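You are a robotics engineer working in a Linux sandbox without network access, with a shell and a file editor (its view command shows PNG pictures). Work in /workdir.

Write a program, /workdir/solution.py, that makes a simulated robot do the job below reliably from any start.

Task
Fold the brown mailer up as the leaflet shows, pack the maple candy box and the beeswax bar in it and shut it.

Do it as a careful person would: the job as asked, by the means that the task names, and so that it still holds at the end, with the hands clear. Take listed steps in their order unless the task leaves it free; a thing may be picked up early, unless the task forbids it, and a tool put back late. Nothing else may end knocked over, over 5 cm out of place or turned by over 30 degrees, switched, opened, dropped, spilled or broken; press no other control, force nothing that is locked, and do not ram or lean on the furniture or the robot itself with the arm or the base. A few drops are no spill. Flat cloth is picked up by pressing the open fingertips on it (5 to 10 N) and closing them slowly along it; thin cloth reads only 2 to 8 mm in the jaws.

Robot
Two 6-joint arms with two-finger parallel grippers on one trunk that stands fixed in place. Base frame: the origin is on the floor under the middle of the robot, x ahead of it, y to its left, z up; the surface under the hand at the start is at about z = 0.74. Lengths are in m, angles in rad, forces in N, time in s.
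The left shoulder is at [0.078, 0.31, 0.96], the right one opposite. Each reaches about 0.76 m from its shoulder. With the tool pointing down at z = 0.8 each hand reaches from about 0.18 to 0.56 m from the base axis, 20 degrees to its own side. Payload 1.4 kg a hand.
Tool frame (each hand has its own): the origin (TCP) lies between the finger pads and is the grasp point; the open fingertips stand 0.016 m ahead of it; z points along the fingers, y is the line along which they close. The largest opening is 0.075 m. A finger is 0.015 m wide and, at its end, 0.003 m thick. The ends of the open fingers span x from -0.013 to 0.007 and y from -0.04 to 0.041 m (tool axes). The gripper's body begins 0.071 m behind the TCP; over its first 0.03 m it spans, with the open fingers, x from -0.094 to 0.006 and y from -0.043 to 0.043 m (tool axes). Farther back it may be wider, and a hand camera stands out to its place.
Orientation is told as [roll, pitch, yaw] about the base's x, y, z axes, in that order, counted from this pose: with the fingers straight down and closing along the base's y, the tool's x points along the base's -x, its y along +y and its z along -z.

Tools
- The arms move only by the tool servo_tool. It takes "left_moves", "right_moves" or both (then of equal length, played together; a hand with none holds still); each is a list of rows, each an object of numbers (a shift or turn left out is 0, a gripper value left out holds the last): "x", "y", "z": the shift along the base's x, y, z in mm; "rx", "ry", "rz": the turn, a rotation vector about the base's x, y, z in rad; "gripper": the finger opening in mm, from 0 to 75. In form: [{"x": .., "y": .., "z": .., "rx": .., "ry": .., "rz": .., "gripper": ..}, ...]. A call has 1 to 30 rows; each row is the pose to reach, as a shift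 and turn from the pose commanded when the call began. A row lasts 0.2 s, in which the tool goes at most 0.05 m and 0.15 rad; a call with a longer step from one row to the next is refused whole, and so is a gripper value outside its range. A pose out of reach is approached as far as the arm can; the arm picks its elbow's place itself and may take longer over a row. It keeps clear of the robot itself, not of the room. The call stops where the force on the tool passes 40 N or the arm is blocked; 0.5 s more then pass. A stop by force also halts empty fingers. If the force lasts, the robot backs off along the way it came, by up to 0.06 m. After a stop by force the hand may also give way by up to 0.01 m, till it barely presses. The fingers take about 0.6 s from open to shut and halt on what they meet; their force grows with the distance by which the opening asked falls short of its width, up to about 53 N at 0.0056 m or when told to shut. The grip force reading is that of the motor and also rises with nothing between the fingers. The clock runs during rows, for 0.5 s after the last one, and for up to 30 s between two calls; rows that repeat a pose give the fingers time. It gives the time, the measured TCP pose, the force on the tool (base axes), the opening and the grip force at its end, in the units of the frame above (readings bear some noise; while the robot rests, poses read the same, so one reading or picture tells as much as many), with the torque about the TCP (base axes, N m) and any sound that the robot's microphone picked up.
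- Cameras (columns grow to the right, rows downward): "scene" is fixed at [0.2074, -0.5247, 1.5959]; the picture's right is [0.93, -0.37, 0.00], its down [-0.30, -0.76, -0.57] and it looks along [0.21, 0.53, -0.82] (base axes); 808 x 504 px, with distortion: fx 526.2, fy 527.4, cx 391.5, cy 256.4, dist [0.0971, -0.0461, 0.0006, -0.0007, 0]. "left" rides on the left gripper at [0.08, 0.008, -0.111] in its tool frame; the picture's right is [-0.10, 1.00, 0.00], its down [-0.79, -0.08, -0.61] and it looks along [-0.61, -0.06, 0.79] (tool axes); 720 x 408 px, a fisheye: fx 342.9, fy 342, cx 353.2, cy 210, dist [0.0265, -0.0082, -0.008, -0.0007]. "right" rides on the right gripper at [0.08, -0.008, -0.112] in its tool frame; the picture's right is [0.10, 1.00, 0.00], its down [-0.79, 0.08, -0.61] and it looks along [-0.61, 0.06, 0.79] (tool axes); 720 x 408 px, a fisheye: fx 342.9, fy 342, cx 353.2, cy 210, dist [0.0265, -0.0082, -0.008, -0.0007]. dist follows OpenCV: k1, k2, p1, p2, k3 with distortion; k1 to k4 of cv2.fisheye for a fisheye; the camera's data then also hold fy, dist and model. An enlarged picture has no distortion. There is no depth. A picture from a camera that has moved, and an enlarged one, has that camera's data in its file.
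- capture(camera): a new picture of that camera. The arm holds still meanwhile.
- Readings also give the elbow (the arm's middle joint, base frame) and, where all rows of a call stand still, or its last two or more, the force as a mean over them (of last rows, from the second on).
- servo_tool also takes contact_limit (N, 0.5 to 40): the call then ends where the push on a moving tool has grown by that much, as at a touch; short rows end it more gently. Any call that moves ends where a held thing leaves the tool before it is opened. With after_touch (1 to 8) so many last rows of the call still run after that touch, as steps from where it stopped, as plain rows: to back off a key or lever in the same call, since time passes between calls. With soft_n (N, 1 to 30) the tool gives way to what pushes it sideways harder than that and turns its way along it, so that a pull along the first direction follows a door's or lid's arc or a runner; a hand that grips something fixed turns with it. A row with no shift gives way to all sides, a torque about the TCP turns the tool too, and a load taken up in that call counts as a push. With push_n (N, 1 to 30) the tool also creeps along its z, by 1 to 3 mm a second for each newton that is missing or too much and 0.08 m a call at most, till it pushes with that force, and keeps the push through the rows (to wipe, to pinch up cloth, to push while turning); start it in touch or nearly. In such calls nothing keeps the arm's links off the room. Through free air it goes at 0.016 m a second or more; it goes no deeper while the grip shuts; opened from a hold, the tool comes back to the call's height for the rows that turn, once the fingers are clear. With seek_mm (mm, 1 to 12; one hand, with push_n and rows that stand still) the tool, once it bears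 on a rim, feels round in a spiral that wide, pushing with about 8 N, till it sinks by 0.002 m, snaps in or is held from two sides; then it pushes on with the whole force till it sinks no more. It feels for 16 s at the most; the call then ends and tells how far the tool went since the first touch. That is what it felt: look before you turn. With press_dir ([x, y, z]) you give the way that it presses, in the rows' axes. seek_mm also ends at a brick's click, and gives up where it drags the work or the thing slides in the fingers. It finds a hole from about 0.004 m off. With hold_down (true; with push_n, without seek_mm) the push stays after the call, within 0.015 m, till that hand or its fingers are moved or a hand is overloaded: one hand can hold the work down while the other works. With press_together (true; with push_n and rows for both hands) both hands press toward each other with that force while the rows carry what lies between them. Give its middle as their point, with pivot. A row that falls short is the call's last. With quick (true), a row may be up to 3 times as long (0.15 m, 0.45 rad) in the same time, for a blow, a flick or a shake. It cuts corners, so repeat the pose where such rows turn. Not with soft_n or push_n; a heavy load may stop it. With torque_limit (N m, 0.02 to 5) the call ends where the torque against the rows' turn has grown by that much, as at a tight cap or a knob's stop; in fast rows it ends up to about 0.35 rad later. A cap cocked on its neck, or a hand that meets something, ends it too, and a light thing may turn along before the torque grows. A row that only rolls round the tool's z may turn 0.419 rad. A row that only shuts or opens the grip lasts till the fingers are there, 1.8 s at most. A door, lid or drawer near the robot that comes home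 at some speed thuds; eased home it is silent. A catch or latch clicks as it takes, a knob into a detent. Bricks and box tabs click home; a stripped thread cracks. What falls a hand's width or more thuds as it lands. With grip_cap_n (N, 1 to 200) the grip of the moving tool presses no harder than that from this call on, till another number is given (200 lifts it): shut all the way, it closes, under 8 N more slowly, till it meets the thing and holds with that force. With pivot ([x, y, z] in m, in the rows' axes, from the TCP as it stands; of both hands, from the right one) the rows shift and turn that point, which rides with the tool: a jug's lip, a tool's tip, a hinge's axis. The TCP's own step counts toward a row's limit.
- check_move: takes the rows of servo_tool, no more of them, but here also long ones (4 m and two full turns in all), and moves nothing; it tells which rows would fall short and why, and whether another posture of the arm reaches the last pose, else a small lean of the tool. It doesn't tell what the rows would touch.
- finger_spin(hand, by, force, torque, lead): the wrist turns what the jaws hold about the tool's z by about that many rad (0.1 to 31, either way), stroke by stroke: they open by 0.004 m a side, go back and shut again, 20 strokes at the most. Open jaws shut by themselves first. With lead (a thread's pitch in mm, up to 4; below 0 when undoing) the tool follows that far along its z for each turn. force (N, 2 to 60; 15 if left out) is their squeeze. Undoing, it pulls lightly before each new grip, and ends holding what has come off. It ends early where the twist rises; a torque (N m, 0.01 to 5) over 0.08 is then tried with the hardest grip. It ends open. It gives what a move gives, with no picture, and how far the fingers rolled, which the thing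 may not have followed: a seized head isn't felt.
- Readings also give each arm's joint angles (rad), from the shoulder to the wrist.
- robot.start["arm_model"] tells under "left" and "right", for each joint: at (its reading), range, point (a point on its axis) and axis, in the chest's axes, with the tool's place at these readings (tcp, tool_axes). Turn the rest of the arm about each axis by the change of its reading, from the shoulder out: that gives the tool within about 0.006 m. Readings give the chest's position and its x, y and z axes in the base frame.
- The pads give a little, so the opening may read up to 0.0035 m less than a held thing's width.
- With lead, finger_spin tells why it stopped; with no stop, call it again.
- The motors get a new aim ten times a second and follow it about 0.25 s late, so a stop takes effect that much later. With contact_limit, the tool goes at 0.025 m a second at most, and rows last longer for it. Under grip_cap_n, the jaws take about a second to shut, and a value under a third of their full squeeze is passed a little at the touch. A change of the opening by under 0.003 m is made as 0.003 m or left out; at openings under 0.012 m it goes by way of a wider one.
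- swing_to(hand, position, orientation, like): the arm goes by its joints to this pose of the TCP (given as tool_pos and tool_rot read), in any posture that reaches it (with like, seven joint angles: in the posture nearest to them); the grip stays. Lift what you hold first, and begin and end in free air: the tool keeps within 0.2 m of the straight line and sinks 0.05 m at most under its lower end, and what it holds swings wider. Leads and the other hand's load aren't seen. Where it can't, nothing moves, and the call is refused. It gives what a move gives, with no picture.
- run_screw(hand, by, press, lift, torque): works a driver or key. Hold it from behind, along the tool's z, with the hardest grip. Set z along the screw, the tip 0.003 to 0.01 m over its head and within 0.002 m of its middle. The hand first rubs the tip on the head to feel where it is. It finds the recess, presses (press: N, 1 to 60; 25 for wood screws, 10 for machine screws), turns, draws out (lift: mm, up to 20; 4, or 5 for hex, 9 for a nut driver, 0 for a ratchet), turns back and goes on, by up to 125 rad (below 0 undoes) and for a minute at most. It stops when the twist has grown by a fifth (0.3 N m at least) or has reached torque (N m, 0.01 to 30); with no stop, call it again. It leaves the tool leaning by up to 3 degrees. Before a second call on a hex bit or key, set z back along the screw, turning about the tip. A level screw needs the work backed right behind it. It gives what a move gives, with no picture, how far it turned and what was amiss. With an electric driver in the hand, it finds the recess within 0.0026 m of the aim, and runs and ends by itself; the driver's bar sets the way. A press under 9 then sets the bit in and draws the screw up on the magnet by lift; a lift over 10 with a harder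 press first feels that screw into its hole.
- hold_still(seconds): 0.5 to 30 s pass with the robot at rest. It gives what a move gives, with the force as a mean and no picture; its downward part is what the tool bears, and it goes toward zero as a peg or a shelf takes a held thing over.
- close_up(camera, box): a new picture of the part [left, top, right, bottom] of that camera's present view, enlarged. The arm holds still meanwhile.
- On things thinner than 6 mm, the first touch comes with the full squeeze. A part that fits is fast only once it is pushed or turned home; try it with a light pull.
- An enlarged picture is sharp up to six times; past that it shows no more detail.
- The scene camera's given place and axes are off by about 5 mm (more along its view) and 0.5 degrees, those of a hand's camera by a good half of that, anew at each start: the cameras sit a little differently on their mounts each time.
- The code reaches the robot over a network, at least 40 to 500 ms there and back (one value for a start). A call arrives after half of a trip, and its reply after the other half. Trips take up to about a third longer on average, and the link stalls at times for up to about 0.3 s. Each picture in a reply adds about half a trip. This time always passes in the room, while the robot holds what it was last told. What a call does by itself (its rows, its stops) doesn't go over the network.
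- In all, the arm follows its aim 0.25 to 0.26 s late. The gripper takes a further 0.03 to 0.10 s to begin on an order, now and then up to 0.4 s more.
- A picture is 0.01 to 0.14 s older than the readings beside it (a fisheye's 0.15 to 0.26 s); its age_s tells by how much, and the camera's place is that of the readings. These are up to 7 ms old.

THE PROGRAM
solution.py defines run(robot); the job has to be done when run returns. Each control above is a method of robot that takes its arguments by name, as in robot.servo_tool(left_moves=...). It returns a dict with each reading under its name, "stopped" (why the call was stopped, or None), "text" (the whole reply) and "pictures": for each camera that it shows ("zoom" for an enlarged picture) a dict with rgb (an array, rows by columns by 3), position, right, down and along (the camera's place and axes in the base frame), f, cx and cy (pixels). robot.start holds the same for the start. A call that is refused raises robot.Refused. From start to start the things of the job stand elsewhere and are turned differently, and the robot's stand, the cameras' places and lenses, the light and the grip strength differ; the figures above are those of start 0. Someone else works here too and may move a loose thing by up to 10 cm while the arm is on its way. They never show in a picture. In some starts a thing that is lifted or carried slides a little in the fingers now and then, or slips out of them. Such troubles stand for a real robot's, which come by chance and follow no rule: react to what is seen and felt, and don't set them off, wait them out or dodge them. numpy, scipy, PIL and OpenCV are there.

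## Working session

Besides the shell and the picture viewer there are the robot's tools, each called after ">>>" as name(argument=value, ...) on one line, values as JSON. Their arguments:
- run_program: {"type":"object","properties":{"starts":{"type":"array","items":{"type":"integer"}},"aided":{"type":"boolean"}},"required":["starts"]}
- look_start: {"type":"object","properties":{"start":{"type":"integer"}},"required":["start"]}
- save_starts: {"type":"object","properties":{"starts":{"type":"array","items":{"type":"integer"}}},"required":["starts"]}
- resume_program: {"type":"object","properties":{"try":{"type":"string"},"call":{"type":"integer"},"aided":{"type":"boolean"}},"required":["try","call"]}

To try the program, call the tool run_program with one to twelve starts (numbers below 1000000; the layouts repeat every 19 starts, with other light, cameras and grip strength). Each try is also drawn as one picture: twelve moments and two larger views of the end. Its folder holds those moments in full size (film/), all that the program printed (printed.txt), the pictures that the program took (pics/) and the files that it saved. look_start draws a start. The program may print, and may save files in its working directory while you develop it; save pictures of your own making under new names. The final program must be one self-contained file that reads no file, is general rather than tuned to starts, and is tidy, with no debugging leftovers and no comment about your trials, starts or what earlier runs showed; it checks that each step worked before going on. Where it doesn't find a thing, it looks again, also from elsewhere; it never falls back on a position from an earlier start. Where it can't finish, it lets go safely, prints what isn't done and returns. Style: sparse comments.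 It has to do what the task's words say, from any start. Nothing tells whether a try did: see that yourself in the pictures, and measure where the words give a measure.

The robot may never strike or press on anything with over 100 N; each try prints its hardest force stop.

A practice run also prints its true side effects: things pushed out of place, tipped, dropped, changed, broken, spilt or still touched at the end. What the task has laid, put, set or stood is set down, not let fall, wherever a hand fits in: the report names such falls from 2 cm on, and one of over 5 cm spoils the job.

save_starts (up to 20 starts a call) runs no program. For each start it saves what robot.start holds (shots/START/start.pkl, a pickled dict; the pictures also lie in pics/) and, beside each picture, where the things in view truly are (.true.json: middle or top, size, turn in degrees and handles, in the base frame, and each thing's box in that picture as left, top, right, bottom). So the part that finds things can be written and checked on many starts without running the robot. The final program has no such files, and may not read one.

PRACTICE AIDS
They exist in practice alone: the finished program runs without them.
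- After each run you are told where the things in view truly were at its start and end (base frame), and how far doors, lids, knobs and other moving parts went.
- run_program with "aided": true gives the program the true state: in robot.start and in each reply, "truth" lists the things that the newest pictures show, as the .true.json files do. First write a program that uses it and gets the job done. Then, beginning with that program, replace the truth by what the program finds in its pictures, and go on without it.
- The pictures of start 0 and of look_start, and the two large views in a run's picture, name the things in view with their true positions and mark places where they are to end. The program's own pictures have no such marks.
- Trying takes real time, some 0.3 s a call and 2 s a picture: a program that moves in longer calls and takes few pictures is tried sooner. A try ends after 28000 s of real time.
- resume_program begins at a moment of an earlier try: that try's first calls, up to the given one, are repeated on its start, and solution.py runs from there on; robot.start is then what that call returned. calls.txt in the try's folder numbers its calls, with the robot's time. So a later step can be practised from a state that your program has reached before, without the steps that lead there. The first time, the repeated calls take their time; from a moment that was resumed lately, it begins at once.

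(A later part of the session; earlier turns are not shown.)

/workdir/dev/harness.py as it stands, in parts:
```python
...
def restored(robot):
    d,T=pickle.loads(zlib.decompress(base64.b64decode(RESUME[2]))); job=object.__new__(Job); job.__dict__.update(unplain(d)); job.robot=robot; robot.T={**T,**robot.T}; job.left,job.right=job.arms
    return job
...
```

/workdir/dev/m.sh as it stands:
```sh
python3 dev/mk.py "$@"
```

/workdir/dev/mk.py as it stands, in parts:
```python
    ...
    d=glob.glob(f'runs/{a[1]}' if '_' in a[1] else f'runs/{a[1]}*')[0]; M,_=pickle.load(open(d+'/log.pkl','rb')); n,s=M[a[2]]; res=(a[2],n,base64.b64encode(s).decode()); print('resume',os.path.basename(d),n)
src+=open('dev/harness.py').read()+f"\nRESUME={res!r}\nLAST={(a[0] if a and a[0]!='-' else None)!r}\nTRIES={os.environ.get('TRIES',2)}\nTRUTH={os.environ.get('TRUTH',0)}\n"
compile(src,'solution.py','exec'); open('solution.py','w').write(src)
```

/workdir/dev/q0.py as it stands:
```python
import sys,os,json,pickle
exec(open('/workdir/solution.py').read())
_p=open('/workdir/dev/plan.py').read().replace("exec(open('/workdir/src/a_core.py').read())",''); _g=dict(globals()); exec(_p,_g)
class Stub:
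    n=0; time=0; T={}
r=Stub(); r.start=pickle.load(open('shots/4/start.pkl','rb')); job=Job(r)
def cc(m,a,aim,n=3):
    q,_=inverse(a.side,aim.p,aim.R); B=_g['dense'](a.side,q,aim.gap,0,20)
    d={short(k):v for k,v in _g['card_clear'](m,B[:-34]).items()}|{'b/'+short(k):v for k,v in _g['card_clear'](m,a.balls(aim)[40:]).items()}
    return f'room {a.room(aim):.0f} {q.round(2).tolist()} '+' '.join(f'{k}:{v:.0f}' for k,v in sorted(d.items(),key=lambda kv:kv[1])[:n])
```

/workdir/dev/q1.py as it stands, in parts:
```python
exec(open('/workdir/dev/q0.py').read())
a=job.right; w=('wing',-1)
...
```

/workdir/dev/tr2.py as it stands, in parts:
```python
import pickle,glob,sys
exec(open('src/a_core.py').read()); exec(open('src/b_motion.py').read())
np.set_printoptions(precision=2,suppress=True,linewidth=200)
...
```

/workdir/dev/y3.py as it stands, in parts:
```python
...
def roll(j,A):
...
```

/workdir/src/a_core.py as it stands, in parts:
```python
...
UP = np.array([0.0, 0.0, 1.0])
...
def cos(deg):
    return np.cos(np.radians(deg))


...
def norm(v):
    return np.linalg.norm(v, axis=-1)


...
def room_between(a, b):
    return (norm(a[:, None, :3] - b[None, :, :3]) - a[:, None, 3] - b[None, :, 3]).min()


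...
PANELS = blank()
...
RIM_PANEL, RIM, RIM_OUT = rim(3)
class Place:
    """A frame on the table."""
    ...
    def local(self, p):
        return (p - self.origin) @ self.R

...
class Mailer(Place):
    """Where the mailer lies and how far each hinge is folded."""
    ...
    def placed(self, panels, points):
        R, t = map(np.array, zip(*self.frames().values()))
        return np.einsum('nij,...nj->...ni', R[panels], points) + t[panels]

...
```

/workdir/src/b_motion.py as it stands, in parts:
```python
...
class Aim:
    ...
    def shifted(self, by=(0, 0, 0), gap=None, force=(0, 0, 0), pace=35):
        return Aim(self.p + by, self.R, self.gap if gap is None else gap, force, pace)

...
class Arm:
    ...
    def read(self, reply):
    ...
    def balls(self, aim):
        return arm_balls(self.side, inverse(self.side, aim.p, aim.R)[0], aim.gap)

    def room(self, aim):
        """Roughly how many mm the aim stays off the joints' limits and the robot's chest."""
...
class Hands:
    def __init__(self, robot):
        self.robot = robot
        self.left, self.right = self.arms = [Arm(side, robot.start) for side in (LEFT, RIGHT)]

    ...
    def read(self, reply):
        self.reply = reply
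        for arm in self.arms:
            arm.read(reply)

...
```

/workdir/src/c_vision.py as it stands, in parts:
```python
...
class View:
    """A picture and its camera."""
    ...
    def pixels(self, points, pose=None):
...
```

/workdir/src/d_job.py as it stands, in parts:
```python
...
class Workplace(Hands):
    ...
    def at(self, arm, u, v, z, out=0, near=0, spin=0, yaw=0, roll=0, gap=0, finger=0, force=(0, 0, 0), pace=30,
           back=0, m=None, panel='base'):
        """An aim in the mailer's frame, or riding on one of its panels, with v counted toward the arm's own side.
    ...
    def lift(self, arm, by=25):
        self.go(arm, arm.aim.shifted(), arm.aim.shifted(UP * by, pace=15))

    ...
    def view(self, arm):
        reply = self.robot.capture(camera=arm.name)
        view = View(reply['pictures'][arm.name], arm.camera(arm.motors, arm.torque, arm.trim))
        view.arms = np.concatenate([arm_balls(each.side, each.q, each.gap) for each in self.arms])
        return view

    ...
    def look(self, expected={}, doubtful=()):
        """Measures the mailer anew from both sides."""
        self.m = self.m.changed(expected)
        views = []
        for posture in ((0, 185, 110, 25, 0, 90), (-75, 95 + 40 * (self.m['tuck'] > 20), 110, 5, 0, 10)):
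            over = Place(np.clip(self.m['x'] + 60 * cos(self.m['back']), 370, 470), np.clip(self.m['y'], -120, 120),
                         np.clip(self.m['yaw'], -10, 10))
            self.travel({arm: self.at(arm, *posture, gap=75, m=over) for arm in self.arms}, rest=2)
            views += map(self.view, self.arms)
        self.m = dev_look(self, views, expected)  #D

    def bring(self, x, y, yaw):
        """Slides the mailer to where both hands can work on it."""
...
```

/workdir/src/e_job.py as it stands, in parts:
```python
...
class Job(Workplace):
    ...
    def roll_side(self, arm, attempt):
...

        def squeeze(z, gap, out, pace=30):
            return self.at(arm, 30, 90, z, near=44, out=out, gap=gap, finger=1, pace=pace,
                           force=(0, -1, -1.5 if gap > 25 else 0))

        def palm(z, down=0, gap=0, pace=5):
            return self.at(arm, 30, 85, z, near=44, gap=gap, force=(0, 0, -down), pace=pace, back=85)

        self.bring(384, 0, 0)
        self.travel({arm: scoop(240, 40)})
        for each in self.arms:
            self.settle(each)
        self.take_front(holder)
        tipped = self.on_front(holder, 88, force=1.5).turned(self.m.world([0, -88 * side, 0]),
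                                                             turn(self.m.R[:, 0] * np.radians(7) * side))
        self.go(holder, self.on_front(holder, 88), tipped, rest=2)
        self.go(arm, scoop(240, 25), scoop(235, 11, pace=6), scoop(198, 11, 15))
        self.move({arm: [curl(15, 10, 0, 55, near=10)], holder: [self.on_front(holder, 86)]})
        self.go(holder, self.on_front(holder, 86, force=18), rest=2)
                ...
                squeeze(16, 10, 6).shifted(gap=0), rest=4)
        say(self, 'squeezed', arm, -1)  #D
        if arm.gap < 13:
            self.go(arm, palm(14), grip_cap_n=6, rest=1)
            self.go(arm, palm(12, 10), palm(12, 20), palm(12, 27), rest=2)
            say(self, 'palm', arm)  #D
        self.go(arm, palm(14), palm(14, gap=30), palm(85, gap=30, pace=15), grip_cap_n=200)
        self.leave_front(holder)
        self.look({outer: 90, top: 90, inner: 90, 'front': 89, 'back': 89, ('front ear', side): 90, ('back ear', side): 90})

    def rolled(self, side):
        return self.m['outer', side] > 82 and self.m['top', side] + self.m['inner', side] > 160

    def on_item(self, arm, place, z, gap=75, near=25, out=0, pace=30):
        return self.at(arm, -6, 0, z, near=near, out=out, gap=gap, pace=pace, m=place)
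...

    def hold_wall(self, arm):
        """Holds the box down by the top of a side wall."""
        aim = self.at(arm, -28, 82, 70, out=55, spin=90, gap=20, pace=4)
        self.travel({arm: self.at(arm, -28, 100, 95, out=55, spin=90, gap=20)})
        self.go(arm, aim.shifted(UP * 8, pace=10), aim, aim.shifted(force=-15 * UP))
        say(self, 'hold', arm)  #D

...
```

View /workdir/dev/a.png

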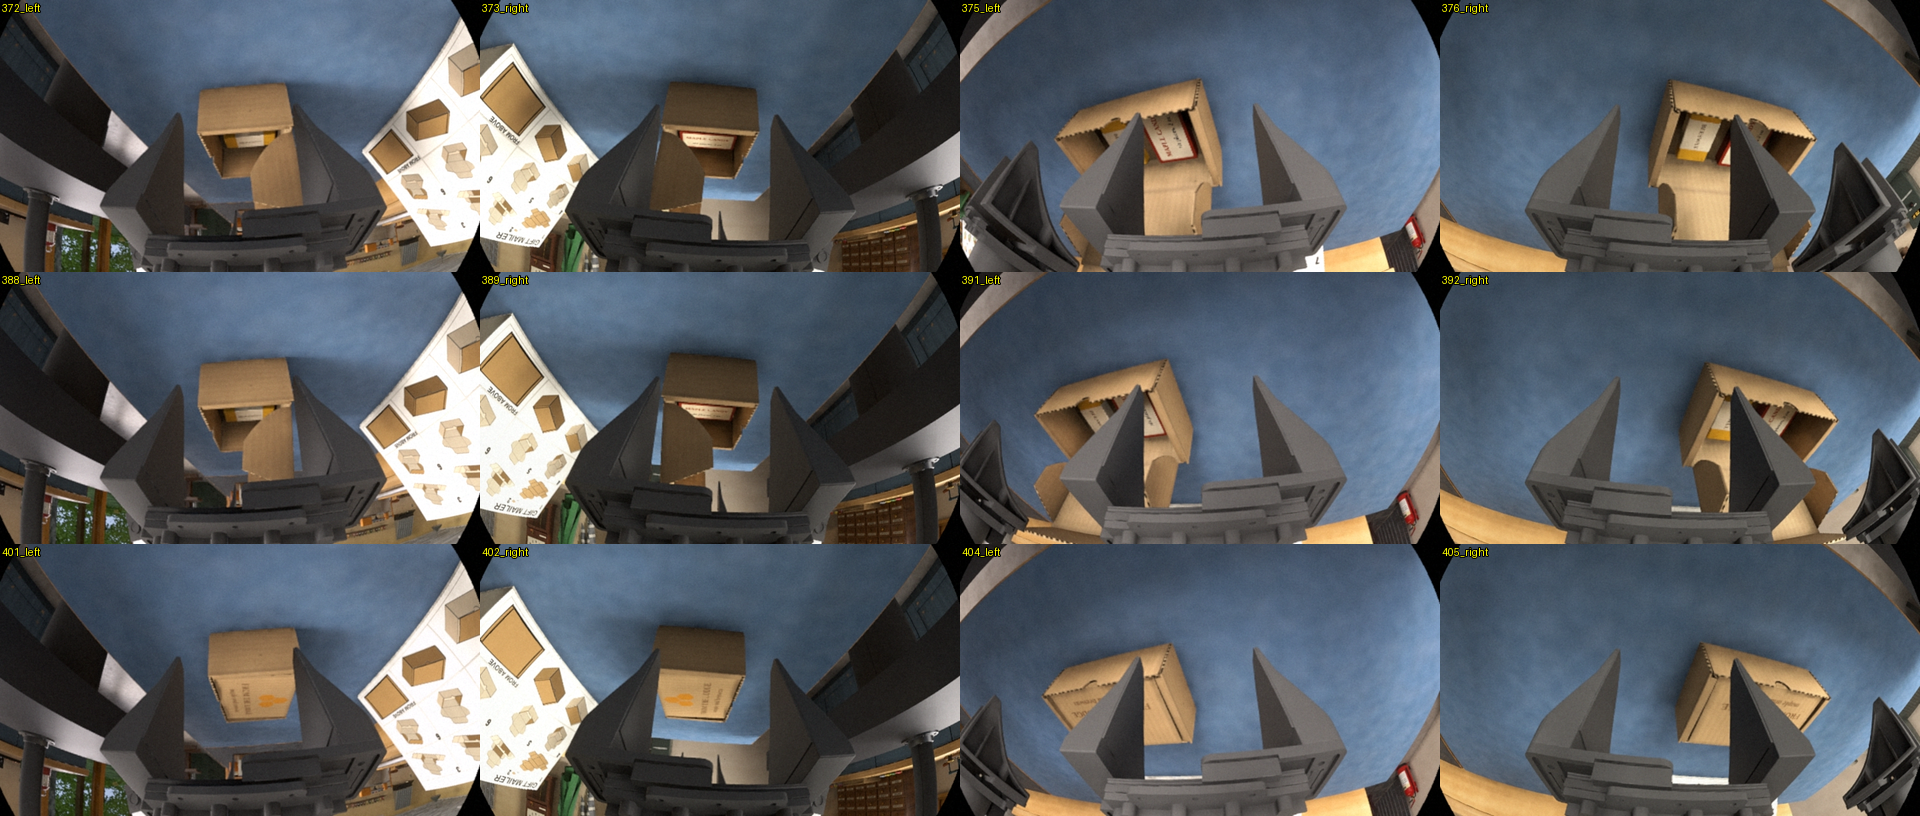

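```bash
cd /workdir && cat > dev/q2.py <<'E'
exec(open('/workdir/dev/q0.py').read())
both=lambda **k:{(n.replace('_',' '),s):v for n,v in k.items() for s in (1,-1)}
B=dict(x=384,y=0,yaw=0); box=B|dict(back=89,front=89)|both(front_ear=90,back_ear=90,outer=90,top=90,inner=90)
ST=[dict(x=320,y=10,yaw=-17)|{('wing',-1):25},B|dict(back=78,lid=-26,front=22),B|dict(back=62,lid=-25,front=80)|both(front_ear=92,back_ear=88),box|both(wing=48),box|dict(tuck=56)|both(wing=90)]
PO=eval(sys.argv[1]); a=job.right; pic=r.start['pictures']['right']
hand=np.array(__import__('PIL.Image').Image.open('runs/084_start0/pics/405_right.png'))[...,:3].astype(int); hand=(np.abs(hand[...,0]-hand[...,2])<14)&(hand.sum(2)<330); hand[:150]=0; hand[:,600:]=0; hand[:,:110]=0
ims=[]
for po in PO:
  for st in ST:
    job.m=m=Mailer(st); over=Place(np.clip(m['x']+60*cos(m['back']),370,470),0,np.clip(m['yaw'],-10,10))
    aim=job.at(a,*po,gap=75,m=over); v=View(pic,(aim.p+aim.R@a.mount[0],aim.R@a.mount[1])); im=np.zeros((408,720,3),np.uint8)
    for col,x0,x1,y0 in (((150,100,60),170,900,520),((255,255,255),640,900,200)):
        P=np.array([[x0,-y0,740],[x1,-y0,740],[x1,y0,740],[x0,y0,740.]]); P=np.concatenate([np.linspace(p,q,30) for p,q in zip(P,np.roll(P,-1,0))]); cv2.fillPoly(im,[v.pixels(P).astype(np.int32)],col)
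    W=m.placed(RIM_PANEL,RIM); px=v.pixels(W).astype(np.int32)
    for n in sorted(range(len(PANELS)),key=lambda n:-norm(W[RIM_PANEL==n].mean(0)-v.p)-1000*(W[RIM_PANEL==n][:,2].max()<745)):
        cv2.fillPoly(im,[px[RIM_PANEL==n]],(100,160,210)); cv2.polylines(im,[px[RIM_PANEL==n]],True,(0,30,60),2)
    o=job.at(job.left,*po,gap=75,m=over)
    for b in job.left.balls(o): cv2.circle(im,v.pixels(b[:3]).astype(int).tolist(),int(343*b[3]/norm(b[:3]-v.p)),(0,160,0),1)
    im[hand]=(im[hand]*.3+50).astype(np.uint8); ims.append(cv2.resize(im,(360,204),interpolation=cv2.INTER_AREA))
    print(f'{min(a.room(aim),job.left.room(o)):.0f}/{room_between(a.balls(aim),m.balls()):.0f}/{room_between(a.balls(aim),job.left.balls(o)):.0f}',end='  ')
  print(po,m.local(v.p))
_g['sheet'](ims,5)
E
python3 dev/q2.py "[(10,190,140,36,0,90),(-40,130,275,10,18,90),(-70,110,240,12,25,80),(-70,120,200,22,25,50)]"
```

```text
84/127/316  125/75/316  120/89/316  126/79/316  126/99/316  (10, 190, 140, 36, 0, 90) [  19.1 -330.   196.1]
75/259/98  82/189/98  81/202/98  81/108/98  81/109/98  (-40, 130, 275, 10, 18, 90) [ -70.8 -230.6  383.1]
104/221/55  130/186/55  136/160/55  121/108/55  121/89/55  (-70, 110, 240, 12, 25, 80) [-128.4 -212.2  333.9]
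92/192/124  106/161/124  113/130/124  103/87/124  103/94/124  (-70, 120, 200, 22, 25, 50) [-164.1 -218.   264.5]
```

View /workdir/dev/a.png

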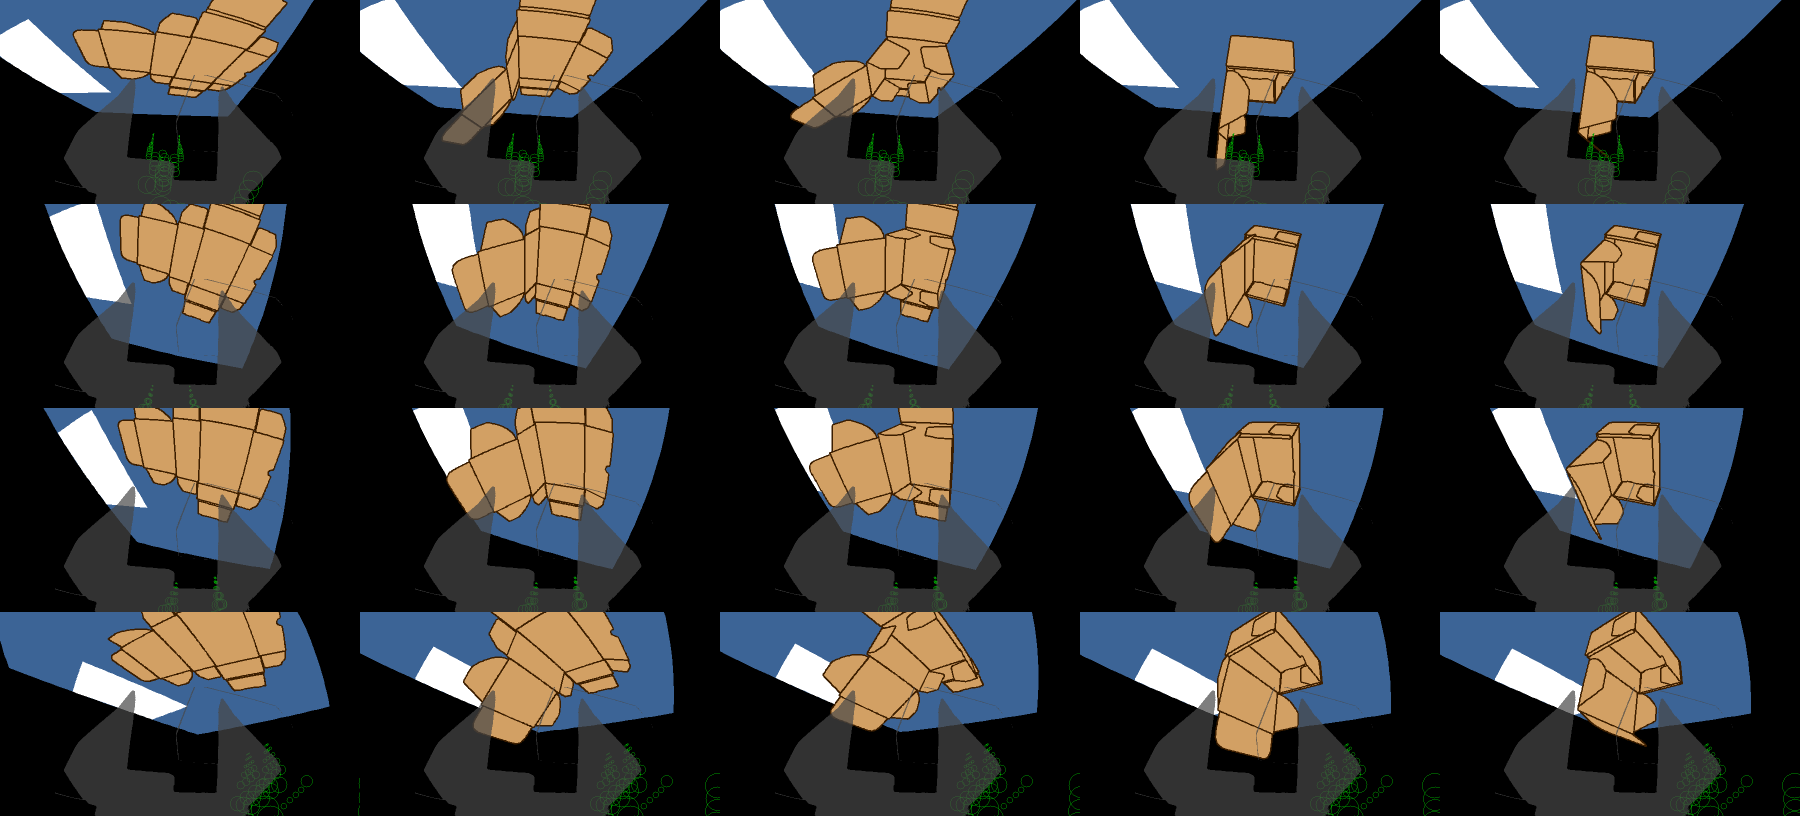

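```bash
cd /workdir && python3 - <<'E'
p='src/d_job.py'; s=open(p).read()
s=s.replace("((0, 185, 110, 25, 0, 90), (-75, 95 + 40 * (self.m['tuck'] > 20), 110, 5, 0, 10))","((-42, 130, 275, 9, 18, 90), (10, 190, 140, 33, 0, 90))")
open(p,'w').write(s)
p='src/b_motion.py'; s=open(p).read()
s=s.replace("        self.robot = robot\n","        self.robot, self.clicks = robot, 0\n")
s=s.replace("        self.reply = reply\n","        self.reply = reply\n        self.clicks += str(reply.get('heard')).count('click')\n")
open(p,'w').write(s)
p='src/e_job.py'; s=open(p).read()
s=s.replace("        self.bring(384, 0, 0)\n","        self.bring(384, 0, 0)\n        self.clicks = 0\n")
s=s.replace("""('front ear', side): 90, ('back ear', side): 90})
""","""('front ear', side): 90, ('back ear', side): 90})
        for force in (17, 25):
            if self.rolled(side) and self.clicks < 2:
                self.hold_wall(arm, force)
                self.lift(arm, 15)
""")
s=s.replace("def hold_wall(self, arm):","def hold_wall(self, arm, force=15):").replace("aim.shifted(force=-15 * UP))","aim.shifted(force=-force * UP))")
open(p,'w').write(s)
p='dev/harness.py'; s=open(p).read()
s=s.replace("job=object.__new__(Job); job.__dict__.update","job=object.__new__(Job); job.clicks=0; job.__dict__.update")
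open(p,'w').write(s)
E
dev/m.sh - && S=4 LIM=-7 python3 dev/dry.py
cat > dev/s.sh <<'E'
#!/bin/bash
# short summary of the last multi-start run (or run number $1), extra grep pattern $2
n=${1:-$(ls runs | tail -1 | cut -c1-3)}; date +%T
for d in runs/${n}_*; do echo "--- $d"; grep -E "TROUBLE|RETRY|FAILED|failed|tight|route|= shut|^real|Gave|!!${2:+|$2}" $d/printed.txt | grep -v "click, click'\]" | cut -c1-170; done
E
chmod +x dev/s.sh
```

```text
front moved      r:body/Rw -21@5, r:Rw -12@9 
front up         r:room -19@9 [0.45, -0.45, 3.01, -0.71, 1.12, -0.27]
wingL held       l:body/Lw -7@4 
wingR held       r:body/Rw -7@4 
tuck  held       r:tuck -9@9, r:lid -8@9 
tuck  end        r:tuck -7@0 
shut  end        r:body/tuck -14@1, r:tuck -14@1 
```

>>> run_program(starts=[1,3,5,6,8], aided=true)

```text
start 1: the program ran to its end; ended at 871 s after 364 calls; force stops 0; side effects: none; picture: runs/085_start1/film.png
truly, at the start (base frame, m): brown mailer middle [0.337, -0.004, 0.741], turned -107.0 degrees; maple candy box middle [0.325, 0.377, 0.749], turned -147.0 degrees; brown mailer inside top [0.341, -0.005, 0.743], turned -107.0 degrees; beeswax bar middle [0.572, -0.384, 0.748], turned -78.0 degrees; brown mailer right wall top middle [0.293, -0.152, 0.741], turned to 0.0 degrees (shut 90.0, open 0.0); brown mailer right outer wall middle [0.303, -0.119, 0.741], turned to -0.0 degrees (shut 90.0, open 0.0); brown mailer left front ear middle [0.288, 0.124, 0.741], turned to -0.0 degrees (shut 90.0, open 0.0); brown mailer right inner wall middle [0.284, -0.185, 0.741], turned to 0.0 degrees (shut 90.0, open 0.0); brown mailer right back ear middle [0.387, -0.132, 0.741], turned to 0.0 degrees (shut 90.0, open 0.0); brown mailer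 front wall middle [0.256, 0.021, 0.741], turned to 0.0 degrees (shut 90.0, open 0.0); brown mailer right front ear middle [0.226, -0.084, 0.741], turned to -0.0 degrees (shut 90.0, open 0.0); brown mailer left outer wall middle [0.372, 0.111, 0.741], turned to -0.0 degrees (shut 90.0, open 0.0); brown mailer left wall top middle [0.382, 0.145, 0.741], turned to 0.0 degrees (shut 90.0, open 0.0); brown mailer left inner wall middle [0.391, 0.178, 0.741], turned to 0.0 degrees (shut 90.0, open 0.0); brown mailer back wall middle [0.42, -0.028, 0.741], turned to -0.0 degrees (shut 90.0, open 0.0); brown mailer right lid wing middle [0.472, -0.148, 0.741], turned to 0.0 degrees (shut 90.0, open 0.0)
truly, at the end (base frame, m): brown mailer middle [0.412, 0.009, 0.741], turned -86.0 degrees; brown mailer right wall top middle [0.417, -0.076, 0.804], turned to 93.9 degrees (shut 90.0, open 0.0); brown mailer left wall top middle [0.406, 0.094, 0.805], turned to 80.4 degrees (shut 90.0, open 0.0); brown mailer right outer wall middle [0.418, -0.08, 0.773], turned to 89.6 degrees (shut 90.0, open 0.0); brown mailer right lid wing middle [0.418, -0.068, 0.779], turned to 90.5 degrees (shut 90.0, open 0.0); brown mailer left outer wall middle [0.406, 0.097, 0.773], turned to 89.6 degrees (shut 90.0, open 0.0); brown mailer right inner wall middle [0.417, -0.072, 0.773], turned to 85.4 degrees (shut 90.0, open 0.0); brown mailer left inner wall middle [0.407, 0.09, 0.775], turned to 98.9 degrees (shut 90.0, open 0.0); brown mailer lid middle [0.412, 0.009, 0.802], turned to 91.5 degrees (shut 90.0, open 0.0); brown mailer front wall middle [0.358, 0.005, 0.773], turned to 89.4 degrees (shut 90.0, open 0.0); leaflet middle [0.734, -0.002, 0.873], turned -84.0 degrees
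truly, parts that move: brown mailer right wall top turns from 90 (shut) to 0 (open) degrees: 0 at the start, 0 to 99.1 on the way, 93.9 at the end; brown mailer right outer wall turns from 90 (shut) to 0 (open) degrees: -0 at the start, -0 to 90.4 on the way, 89.6 at the end; brown mailer left front ear turns from 90 (shut) to 0 (open) degrees: -0 at the start, -18.8 to 161.8 on the way, 89.5 at the end; brown mailer right inner wall turns from 90 (shut) to 0 (open) degrees: 0 at the start, 0 to 110.4 on the way, 85.4 at the end; brown mailer right back ear turns from 90 (shut) to 0 (open) degrees: 0 at the start, -39.9 to 157.8 on the way, 89.5 at the end; brown mailer front wall turns from 90 (shut) to 0 (open) degrees: 0 at the start, 0 to 143.2 on the way, 89.4 at the end; brown mailer right front ear turns from 90 (shut) to 0 (open) degrees: -0 at the start, -18.8 to 153 on the way, 89.5 at the end; brown mailer left outer wall turns from 90 (shut) to 0 (open) degrees: -0 at the start, -1.4 to 90.5 on the way, 89.6 at the end

start 3: the program ran to its end; ended at 802 s after 370 calls; force stops 0; side effects: none; picture: runs/085_start3/film.png
truly, at the start (base frame, m): brown mailer middle [0.364, 0.088, 0.741], turned -66.0 degrees; maple candy box middle [0.574, 0.357, 0.749], turned -54.0 degrees; brown mailer inside top [0.367, 0.09, 0.743], turned -66.0 degrees; beeswax bar middle [0.463, -0.2, 0.748], turned -125.0 degrees; brown mailer left inner wall middle [0.286, 0.261, 0.741], turned to 0.0 degrees (shut 90.0, open 0.0); end wall middle [0.415, -0.73, 0.798], turned -90.0 degrees; brown mailer left wall top middle [0.3, 0.229, 0.741], turned to 0.0 degrees (shut 90.0, open 0.0); comb frame middle [0.415, -0.77, 0.792], turned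 -90.0 degrees; brown mailer left back ear middle [0.396, 0.222, 0.741], turned to 0.0 degrees (shut 90.0, open 0.0); brown mailer left outer wall middle [0.315, 0.198, 0.741], turned to -0.0 degrees (shut 90.0, open 0.0); brown mailer left lid wing middle [0.477, 0.249, 0.741], turned to 0.0 degrees (shut 90.0, open 0.0); brown mailer right inner wall middle [0.442, -0.084, 0.741], turned to 0.0 degrees (shut 90.0, open 0.0); entrance wall middle [0.415, -0.81, 0.798], turned -90.0 degrees; brown mailer right front ear middle [0.332, -0.046, 0.741], turned to -0.0 degrees (shut 90.0, open 0.0)
truly, at the end (base frame, m): brown mailer left wall top middle [0.397, 0.087, 0.804], turned to 93.8 degrees (shut 90.0, open 0.0); brown mailer right wall top middle [0.4, -0.083, 0.804], turned to 93.7 degrees (shut 90.0, open 0.0); brown mailer left outer wall middle [0.397, 0.091, 0.773], turned to 89.6 degrees (shut 90.0, open 0.0); brown mailer right outer wall middle [0.401, -0.086, 0.773], turned to 89.6 degrees (shut 90.0, open 0.0); brown mailer left inner wall middle [0.397, 0.084, 0.773], turned to 85.5 degrees (shut 90.0, open 0.0); brown mailer right inner wall middle [0.4, -0.079, 0.773], turned to 85.6 degrees (shut 90.0, open 0.0); brown mailer lid middle [0.399, 0.002, 0.802], turned to 91.5 degrees (shut 90.0, open 0.0); brown mailer front wall middle [0.345, 0.001, 0.773], turned to 89.3 degrees (shut 90.0, open 0.0); leaflet middle [0.81, 0.082, 0.873], turned -89.0 degrees
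truly, parts that move: brown mailer left inner wall turns from 90 (shut) to 0 (open) degrees: 0 at the start, 0 to 109.8 on the way, 85.5 at the end; brown mailer left wall top turns from 90 (shut) to 0 (open) degrees: 0 at the start, -0.3 to 94.9 on the way, 93.8 at the end; brown mailer left back ear turns from 90 (shut) to 0 (open) degrees: 0 at the start, -31.7 to 153 on the way, 89.5 at the end; brown mailer left outer wall turns from 90 (shut) to 0 (open) degrees: -0 at the start, -1.7 to 90.7 on the way, 89.6 at the end; brown mailer left lid wing turns from 90 (shut) to 0 (open) degrees: 0 at the start, -8.9 to 148.1 on the way, 89 at the end; brown mailer right inner wall turns from 90 (shut) to 0 (open) degrees: 0 at the start, 0 to 107.4 on the way, 85.6 at the end; brown mailer right front ear turns from 90 (shut) to 0 (open) degrees: -0 at the start, -4.3 to 154.6 on the way, 89.5 at the end; brown mailer left front ear turns from 90 (shut) to 0 (open) degrees: -0 at the start, -4.3 to 164.1 on the way, 89.5 at the end

start 5: the program ran to its end; ended at 635 s after 299 calls; force stops 0; side effects: none; picture: runs/085_start5/film.png
truly, at the start (base frame, m): brown mailer middle [0.343, 0.1, 0.741], turned -97.0 degrees; maple candy box middle [0.53, 0.317, 0.749], turned 69.0 degrees; brown mailer inside top [0.347, 0.1, 0.743], turned -97.0 degrees; beeswax bar middle [0.499, -0.14, 0.748], turned 108.0 degrees; end wall middle [0.365, -0.73, 0.798], turned -90.0 degrees; comb frame middle [0.365, -0.77, 0.792], turned -90.0 degrees; brown mailer left inner wall middle [0.368, 0.288, 0.741], turned to 0.0 degrees (shut 90.0, open 0.0); entrance wall middle [0.365, -0.81, 0.798], turned -90.0 degrees; brown mailer left front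 ear middle [0.274, 0.219, 0.741], turned to -0.0 degrees (shut 90.0, open 0.0); brown mailer left wall top middle [0.364, 0.254, 0.741], turned to 0.0 degrees (shut 90.0, open 0.0); notched hive wall middle [0.475, -0.83, 0.798], turned -90.0 degrees; comb frame middle [0.365, -0.85, 0.792], turned -90.0 degrees; brown mailer left outer wall middle [0.359, 0.219, 0.741], turned to -0.0 degrees (shut 90.0, open 0.0); brown mailer right inner wall middle [0.319, -0.087, 0.741], turned to 0.0 degrees (shut 90.0, open 0.0); hive parts stand middle [0.415, -0.83, 0.755], turned -90.0 degrees; notched hive wall middle [0.52, -0.83, 0.798], turned -90.0 degrees
truly, at the end (base frame, m): brown mailer middle [0.377, -0.001, 0.741], turned -91.0 degrees; maple candy box middle [0.377, 0.032, 0.752], turned -2.0 degrees; brown mailer inside top [0.381, -0.001, 0.743], turned -91.0 degrees; beeswax bar middle [0.456, -0.407, 0.748], turned 0.0 degrees; brown mailer right lid wing middle [0.432, -0.102, 0.857], turned to -3.6 degrees (shut 90.0, open 0.0); brown mailer left lid wing middle [0.433, 0.098, 0.857], turned to 1.1 degrees (shut 90.0, open 0.0); brown mailer right wall top middle [0.375, -0.086, 0.805], turned to 90.4 degrees (shut 90.0, open 0.0); brown mailer right outer wall middle [0.375, -0.09, 0.773], turned to 89.6 degrees (shut 90.0, open 0.0); brown mailer left wall top middle [0.378, 0.084, 0.805], turned to 79.6 degrees (shut 90.0, open 0.0); brown mailer right inner wall middle [0.375, -0.083, 0.774], turned to 89.0 degrees (shut 90.0, open 0.0); brown mailer right back ear middle [0.406, -0.087, 0.772], turned to 89.5 degrees (shut 90.0, open 0.0); brown mailer left outer wall middle [0.378, 0.087, 0.773], turned to 89.6 degrees (shut 90.0, open 0.0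); brown mailer left inner wall middle [0.378, 0.08, 0.775], turned to 99.6 degrees (shut 90.0, open 0.0); brown mailer left back ear middle [0.409, 0.083, 0.772], turned to 89.5 degrees (shut 90.0, open 0.0); brown mailer tuck flap middle [0.433, -0.002, 0.937], turned to 0.1 degrees (shut 90.0, open 0.0); brown mailer lid middle [0.432, -0.002, 0.857], turned to 0.1 degrees (shut 90.0, open 0.0)
truly, parts that move: brown mailer left inner wall turns from 90 (shut) to 0 (open) degrees: 0 at the start, 0 to 110.1 on the way, 99.6 at the end; brown mailer left front ear turns from 90 (shut) to 0 (open) degrees: -0 at the start, -8.5 to 157.8 on the way, 89.5 at the end; brown mailer left wall top turns from 90 (shut) to 0 (open) degrees: 0 at the start, -0.1 to 91.8 on the way, 79.6 at the end; brown mailer left outer wall turns from 90 (shut) to 0 (open) degrees: -0 at the start, -1.5 to 90.5 on the way, 89.6 at the end; brown mailer right inner wall turns from 90 (shut) to 0 (open) degrees: 0 at the start, 0 to 107.4 on the way, 89 at the end; brown mailer left back ear turns from 90 (shut) to 0 (open) degrees: 0 at the start, -27 to 154.5 on the way, 89.5 at the end; brown mailer front wall turns from 90 (shut) to 0 (open) degrees: 0 at the start, 0 to 139 on the way, 89.2 at the end; brown mailer left lid wing turns from 90 (shut) to 0 (open) degrees: 0 at the start, -10.5 to 1.2 on the way, 1.1 at the end

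start 6: the program ran to its end; ended at 830 s after 370 calls; force stops 0; side effects: none; picture: runs/085_start6/film.png
truly, at the start (base frame, m): brown mailer middle [0.441, 0.099, 0.741], turned -94.0 degrees; maple candy box middle [0.404, 0.36, 0.749], turned -173.0 degrees; brown mailer inside top [0.445, 0.098, 0.743], turned -94.0 degrees; beeswax bar middle [0.523, -0.285, 0.748], turned -178.0 degrees; brown mailer left front ear middle [0.364, 0.213, 0.741], turned to -0.0 degrees (shut 90.0, open 0.0); brown mailer left outer wall middle [0.449, 0.218, 0.741], turned to -0.0 degrees (shut 90.0, open 0.0); brown mailer left wall top middle [0.451, 0.253, 0.741], turned to 0.0 degrees (shut 90.0, open 0.0); brown mailer front wall middle [0.356, 0.104, 0.741], turned to 0.0 degrees (shut 90.0, open 0.0); brown mailer left inner wall middle [0.454, 0.287, 0.741], turned to 0.0 degrees (shut 90.0, open 0.0); brown mailer left back ear middle [0.532, 0.202, 0.741], turned to 0.0 degrees (shut 90.0, open 0.0); brown mailer right front ear middle [0.35, -0.004, 0.741], turned to -0.0 degrees (shut 90.0, open 0.0); brown mailer back wall middle [0.527, 0.093, 0.741], turned to -0.0 degrees (shut 90.0, open 0.0); brown mailer right outer wall middle [0.433, -0.021, 0.741], turned to -0.0 degrees (shut 90.0, open 0.0); brown mailer left lid wing middle [0.617, 0.187, 0.741], turned to 0.0 degrees (shut 90.0, open 0.0); brown mailer right wall top middle [0.431, -0.056, 0.741], turned to 0.0 degrees (shut 90.0, open 0.0); brown mailer right back ear middle [0.518, -0.015, 0.741], turned to 0.0 degrees (shut 90.0, open 0.0)
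truly, at the end (base frame, m): brown mailer left wall top middle [0.405, 0.087, 0.805], turned to 89.9 degrees (shut 90.0, open 0.0); brown mailer right wall top middle [0.401, -0.084, 0.805], turned to 80.8 degrees (shut 90.0, open 0.0); brown mailer left outer wall middle [0.405, 0.09, 0.773], turned to 89.6 degrees (shut 90.0, open 0.0); brown mailer right outer wall middle [0.401, -0.087, 0.773], turned to 89.6 degrees (shut 90.0, open 0.0); brown mailer right inner wall middle [0.401, -0.08, 0.775], turned to 98.4 degrees (shut 90.0, open 0.0); brown mailer left inner wall middle [0.405, 0.083, 0.774], turned to 89.5 degrees (shut 90.0, open 0.0); brown mailer lid middle [0.403, 0.001, 0.802], turned to 91.5 degrees (shut 90.0, open 0.0); brown mailer front wall middle [0.348, 0.003, 0.773], turned to 89.3 degrees (shut 90.0, open 0.0); brown mailer back wall middle [0.456, 0.0, 0.773], turned to 91.0 degrees (shut 90.0, open 0.0)
truly, parts that move: brown mailer left front ear turns from 90 (shut) to 0 (open) degrees: -0 at the start, -7.6 to 166.7 on the way, 89.6 at the end; brown mailer left outer wall turns from 90 (shut) to 0 (open) degrees: -0 at the start, -1.6 to 90.6 on the way, 89.6 at the end; brown mailer left wall top turns from 90 (shut) to 0 (open) degrees: 0 at the start, -0.1 to 93.9 on the way, 89.9 at the end; brown mailer front wall turns from 90 (shut) to 0 (open) degrees: 0 at the start, 0 to 138.6 on the way, 89.3 at the end; brown mailer left inner wall turns from 90 (shut) to 0 (open) degrees: 0 at the start, 0 to 110.6 on the way, 89.5 at the end; brown mailer left back ear turns from 90 (shut) to 0 (open) degrees: 0 at the start, -32 to 153.1 on the way, 89.5 at the end; brown mailer right front ear turns from 90 (shut) to 0 (open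) degrees: -0 at the start, -7.6 to 148.8 on the way, 89.5 at the end; brown mailer back wall turns from 90 (shut) to 0 (open) degrees: -0 at the start, -0 to 107.5 on the way, 91 at the end

start 8: the program ran to its end; ended at 897 s after 393 calls; force stops 1, the hardest at 60 N; side effects: none; picture: runs/085_start8/film.png
truly, at the start (base frame, m): brown mailer middle [0.282, -0.075, 0.741], turned -76.0 degrees; maple candy box middle [0.562, 0.224, 0.749], turned 131.0 degrees; brown mailer inside top [0.286, -0.075, 0.743], turned -76.0 degrees; beeswax bar middle [0.49, -0.401, 0.748], turned -177.0 degrees; brown mailer right inner wall middle [0.327, -0.259, 0.741], turned to 0.0 degrees (shut 90.0, open 0.0); brown mailer right wall top middle [0.319, -0.226, 0.741], turned to 0.0 degrees (shut 90.0, open 0.0); brown mailer right outer wall middle [0.31, -0.192, 0.741], turned to -0.0 degrees (shut 90.0, open 0.0); brown mailer right back ear middle [0.39, -0.161, 0.741], turned to 0.0 degrees (shut 90.0, open 0.0); brown mailer right front ear middle [0.226, -0.201, 0.741], turned to -0.0 degrees (shut 90.0, open 0.0); brown mailer right lid wing middle [0.471, -0.133, 0.741], turned to 0.0 degrees (shut 90.0, open 0.0); brown mailer back wall middle [0.365, -0.055, 0.741], turned to -0.0 degrees (shut 90.0, open 0.0); brown mailer lid middle [0.447, -0.035, 0.741], turned to -0.0 degrees (shut 90.0, open 0.0); brown mailer front wall middle [0.199, -0.096, 0.741], turned to 0.0 degrees (shut 90.0, open 0.0); brown mailer tuck flap middle [0.525, -0.016, 0.741], turned to -0.0 degrees (shut 90.0, open 0.0); leaflet middle [0.687, -0.101, 0.873], turned -93.0 degrees; brown mailer left inner wall middle [0.237, 0.108, 0.741], turned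 to 0.0 degrees (shut 90.0, open 0.0)
truly, at the end (base frame, m): brown mailer middle [0.391, 0.003, 0.741], turned -91.0 degrees; brown mailer left wall top middle [0.393, 0.089, 0.804], turned to 93.8 degrees (shut 90.0, open 0.0); brown mailer right wall top middle [0.389, -0.082, 0.805], turned to 89.4 degrees (shut 90.0, open 0.0); brown mailer left outer wall middle [0.393, 0.092, 0.773], turned to 89.6 degrees (shut 90.0, open 0.0); brown mailer right outer wall middle [0.389, -0.085, 0.773], turned to 89.6 degrees (shut 90.0, open 0.0); brown mailer left lid wing middle [0.394, 0.08, 0.779], turned to 91.1 degrees (shut 90.0, open 0.0); brown mailer left inner wall middle [0.393, 0.085, 0.773], turned to 85.5 degrees (shut 90.0, open 0.0); brown mailer right inner wall middle [0.389, -0.078, 0.774], turned to 89.9 degrees (shut 90.0, open 0.0); brown mailer lid middle [0.392, 0.003, 0.802], turned to 91.5 degrees (shut 90.0, open 0.0); brown mailer tuck flap middle [0.34, 0.005, 0.772], turned to 88.1 degrees (shut 90.0, open 0.0); brown mailer front wall middle [0.337, 0.005, 0.773], turned to 89.4 degrees (shut 90.0, open 0.0); brown mailer back wall middle [0.445, 0.002, 0.773], turned to 91.0 degrees (shut 90.0, open 0.0); leaflet middle [0.687, -0.101, 0.873], turned -93.0 degrees
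truly, parts that move: brown mailer right inner wall turns from 90 (shut) to 0 (open) degrees: 0 at the start, 0 to 110.3 on the way, 89.9 at the end; brown mailer right wall top turns from 90 (shut) to 0 (open) degrees: 0 at the start, -0.3 to 99 on the way, 89.4 at the end; brown mailer right outer wall turns from 90 (shut) to 0 (open) degrees: -0 at the start, -0.1 to 90.4 on the way, 89.6 at the end; brown mailer right back ear turns from 90 (shut) to 0 (open) degrees: 0 at the start, -22.4 to 151.2 on the way, 89.5 at the end; brown mailer right front ear turns from 90 (shut) to 0 (open) degrees: -0 at the start, -3.3 to 156.4 on the way, 89.5 at the end; brown mailer right lid wing turns from 90 (shut) to 0 (open) degrees: 0 at the start, -25 to 149.2 on the way, 89.1 at the end; brown mailer back wall turns from 90 (shut) to 0 (open) degrees: -0 at the start, -0 to 108.1 on the way, 91 at the end; brown mailer lid turns from 90 (shut) to 0 (open) degrees: -0 at the start, -56.5 to 91.5 on the way, 91.5 at the end
```

```bash
cd /workdir && dev/s.sh 085 "squeezed|palm|= ears|= front"
```

```text
14:35:27
--- runs/085_start1
153   336s = front    | 398,18,0,-5d,t0 front=85? Lfe=-8 Rfe=-8
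181   416s = earsR    | 382,4,1,0d,t0 Rfe=90
198   472s = earsL    | 382,4,1,0d,t0 Lfe=95
225   545s squeezed   l [31.2 80.6 20.8] e[1.4 0.3 4.1] F[ 2.8 -9.5  1.4] g10 | 383,3,2,1d,t1 lid=5? Lfe=90 Lbe=90 Lt=71 Li=109
227   550s palm       l [24.7 79.5  5.7] e[-5.3 -5.5 -6.3] F[-3.4 -0.3 27.7] g9 | 383,3,0,1d,t0 lid=3? Lt=80 Li=100
247   599s squeezed   r [29.2 80.  18.3] e[-0.6 -0.5  1.6] F[ 1.7 -6.8 -0.5] g9 | 384,4,2,2d,t2 Rbe=90 Rt=70 Ri=110
249   603s palm       r [26.5 84.9  7.8] e[-3.5 -0.1 -4.2] F[-1.4  0.6 27.9] g9 | 384,4,0,2d,t0 Rt=90 Ri=90
364   871s = shut     | 412,9,0,4d,t0 
real 1186
--- runs/085_start3
   tight right room 15@9 arms 130@9 [0.53, -0.53, 2.98, -0.57, 1.24, -0.19]
159   313s = front    | 391,15,0,-7d,t0 front=81? Lfe=-1 Rfe=-1
187   386s = earsR    | 382,0,1,0d,t0 Rfe=91
204   439s = earsL    | 382,0,1,0d,t0 Lfe=97
231   506s squeezed   l [28.4 79.9 18.7] e[-1.5 -0.5  2. ] F[ 0.6 -6.6  0.1] g9 | 389,-1,2,0d,t1 lid=5? Lfe=90 Lbe=90 Lt=70 Li=110
233   510s palm       l [26.2 85.1  7.7] e[-3.8  0.1 -4.3] F[-3.   1.5 29.4] g10 | 389,-1,0,0d,t0 back=88 lid=3? Lt=90 Li=90
253   554s squeezed   r [29.5 79.8 19.1] e[-0.3 -0.6  2.4] F[ 2.6 -7.4 -0.7] g9 | 389,0,2,1d,t2 Rfe=90 Rt=73 Ri=107
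255   558s palm       r [29.6 88.7  8.6] e[-0.4  3.7 -3.4] F[-2.8  1.5 27.3] g10 | 389,0,0,1d,t0 Rt=91 Ri=90
370   802s = shut     | 399,2,0,1d,t0 
real 1148
--- runs/085_start5
   tight right room 12@9 arms 131@9 [0.54, -0.51, 2.97, -0.6, 1.25, -0.2]
157   313s = front    | 389,23,0,-8d,t0 front=82? Lfe=-1 Rfe=-1
185   386s = earsR    | 375,4,1,0d,t0 Rfe=91
202   439s = earsL    | 375,4,1,0d,t0 Lfe=93
229   505s squeezed   l [28.4 79.4 18. ] e[-1.5 -1.   1.3] F[ 1.6 -7.9  0. ] g9 | 378,4,2,-1d,t1 lid=5? Lfe=90 Lbe=90 Lt=70 Li=110
231   510s palm       l [27.1 86.1 10.2] e[-2.9  1.1 -1.8] F[-2.9  1.4 30.9] g9 | 379,4,0,-1d,t0 lid=3? Lt=80 Li=101
251   553s squeezed   r [29.  81.7 17.4] e[-0.9  1.1  0.7] F[ 1.9 -6.9 -0.9] g9 | 377,0,2,-1d,t1 back=88 Rt=73 Ri=107
253   557s palm       r [26.9 88.1  7.9] e[-3.1  3.1 -4.1] F[-1.8  1.5 29.8] g10 | 377,0,0,-1d,t0 Rt=91 Ri=90
   tight left room 13@2 arms 529@2 [0.08, 0.43, 1.52, 1.46, 1.55, 0.08]
   TROUBLE the beeswax bar is not to be seen
   tight left room 13@0 arms 529@0 [0.08, 0.43, 1.52, 1.46, 1.55, 0.08]
   tight left room -23@0 arms 529@0 [0.08, 0.42, 1.33, 1.54, 1.55, 0.08]
FAILED packB the left arm cannot reach
299   635s failed     | 377,-1,0,-1d,t0 
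real 898
--- runs/085_start6
   tight right room 11@9 arms 129@9 [0.58, -0.53, 2.99, -0.6, 1.3, -0.18]
159   327s = front    | 398,15,0,-10d,t0 front=82? Lfe=-1 Rfe=-1
187   402s = earsR    | 384,-5,1,0d,t0 Rfe=88
204   457s = earsL    | 384,-4,1,0d,t0 Lfe=98
231   525s squeezed   l [29.  82.6 17.2] e[-0.9  2.1  0.5] F[ 1.9 -6.8 -0.1] g9 | 387,-3,2,0d,t1 Lfe=90 Lbe=90 Lt=70 Li=111
233   529s palm       l [27.6 90.   7.8] e[-2.4  5.  -4.2] F[-2.1  0.2 28. ] g10 | 387,-3,0,0d,t0 back=88 Lt=91 Li=90
253   574s squeezed   r [30.7 79.7 20.2] e[ 0.9 -0.8  3.4] F[ 1.9 -7.9 -0.5] g9 | 386,-3,2,1d,t2 Rt=72 Ri=108
255   578s palm       r [28.5 84.7  9.6] e[-1.5 -0.3 -2.4] F[-2.   0.6 26.5] g9 | 386,-3,0,1d,t0 front=87 Rt=81 Ri=100
370   830s = shut     | 403,1,0,-1d,t0 
real 1148
--- runs/085_start8
   !! 104 ['stopped in row 18 (right hand): the force on the tool passed its limit at 60 N (the readings are from after the stop); the commanded pose is now the measured 
   TROUBLE an arm was stopped
   RETRY tip_forward 1
177   372s = front    | 387,2,0,-3d,t0 front=81? Lfe=-1 Rfe=-1
194   427s = earsR    | 388,2,1,-3d,t0 Rfe=92
   tight left room 6@2 arms 287@2 [-0.04, 1.5, 0.56, 1.36, 2.52, 0.34]
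211   482s = earsL    | 390,1,1,-3d,t0 Lfe=96
238   553s squeezed   l [28.6 79.7 15.7] e[-1.2 -0.6 -1. ] F[ 2.4 -7.6 -1.7] g9 | 393,-1,2,-3d,t1 Lfe=90 Lbe=90 Lt=69 Li=111
240   557s palm       l [27.7 89.  10.3] e[-2.3  4.  -1.7] F[-2.8  0.6 29.8] g9 | 393,-1,0,-3d,t0 back=88 Lt=90 Li=90
260   604s squeezed   r [30.9 77.  21.9] e[ 1.  -3.2  5.1] F[ 2.3 -7.6  1.8] g10 | 394,1,2,-3d,t2 Rfe=90 Rt=70 Ri=110
262   608s palm       r [27.2 80.7  6.4] e[-2.8 -4.3 -5.6] F[-1.3 -0.2 27.2] g10 | 394,1,0,-3d,t0 Rt=91 Ri=90
393   897s = shut     | 391,3,0,-1d,t0 
real 1243
```

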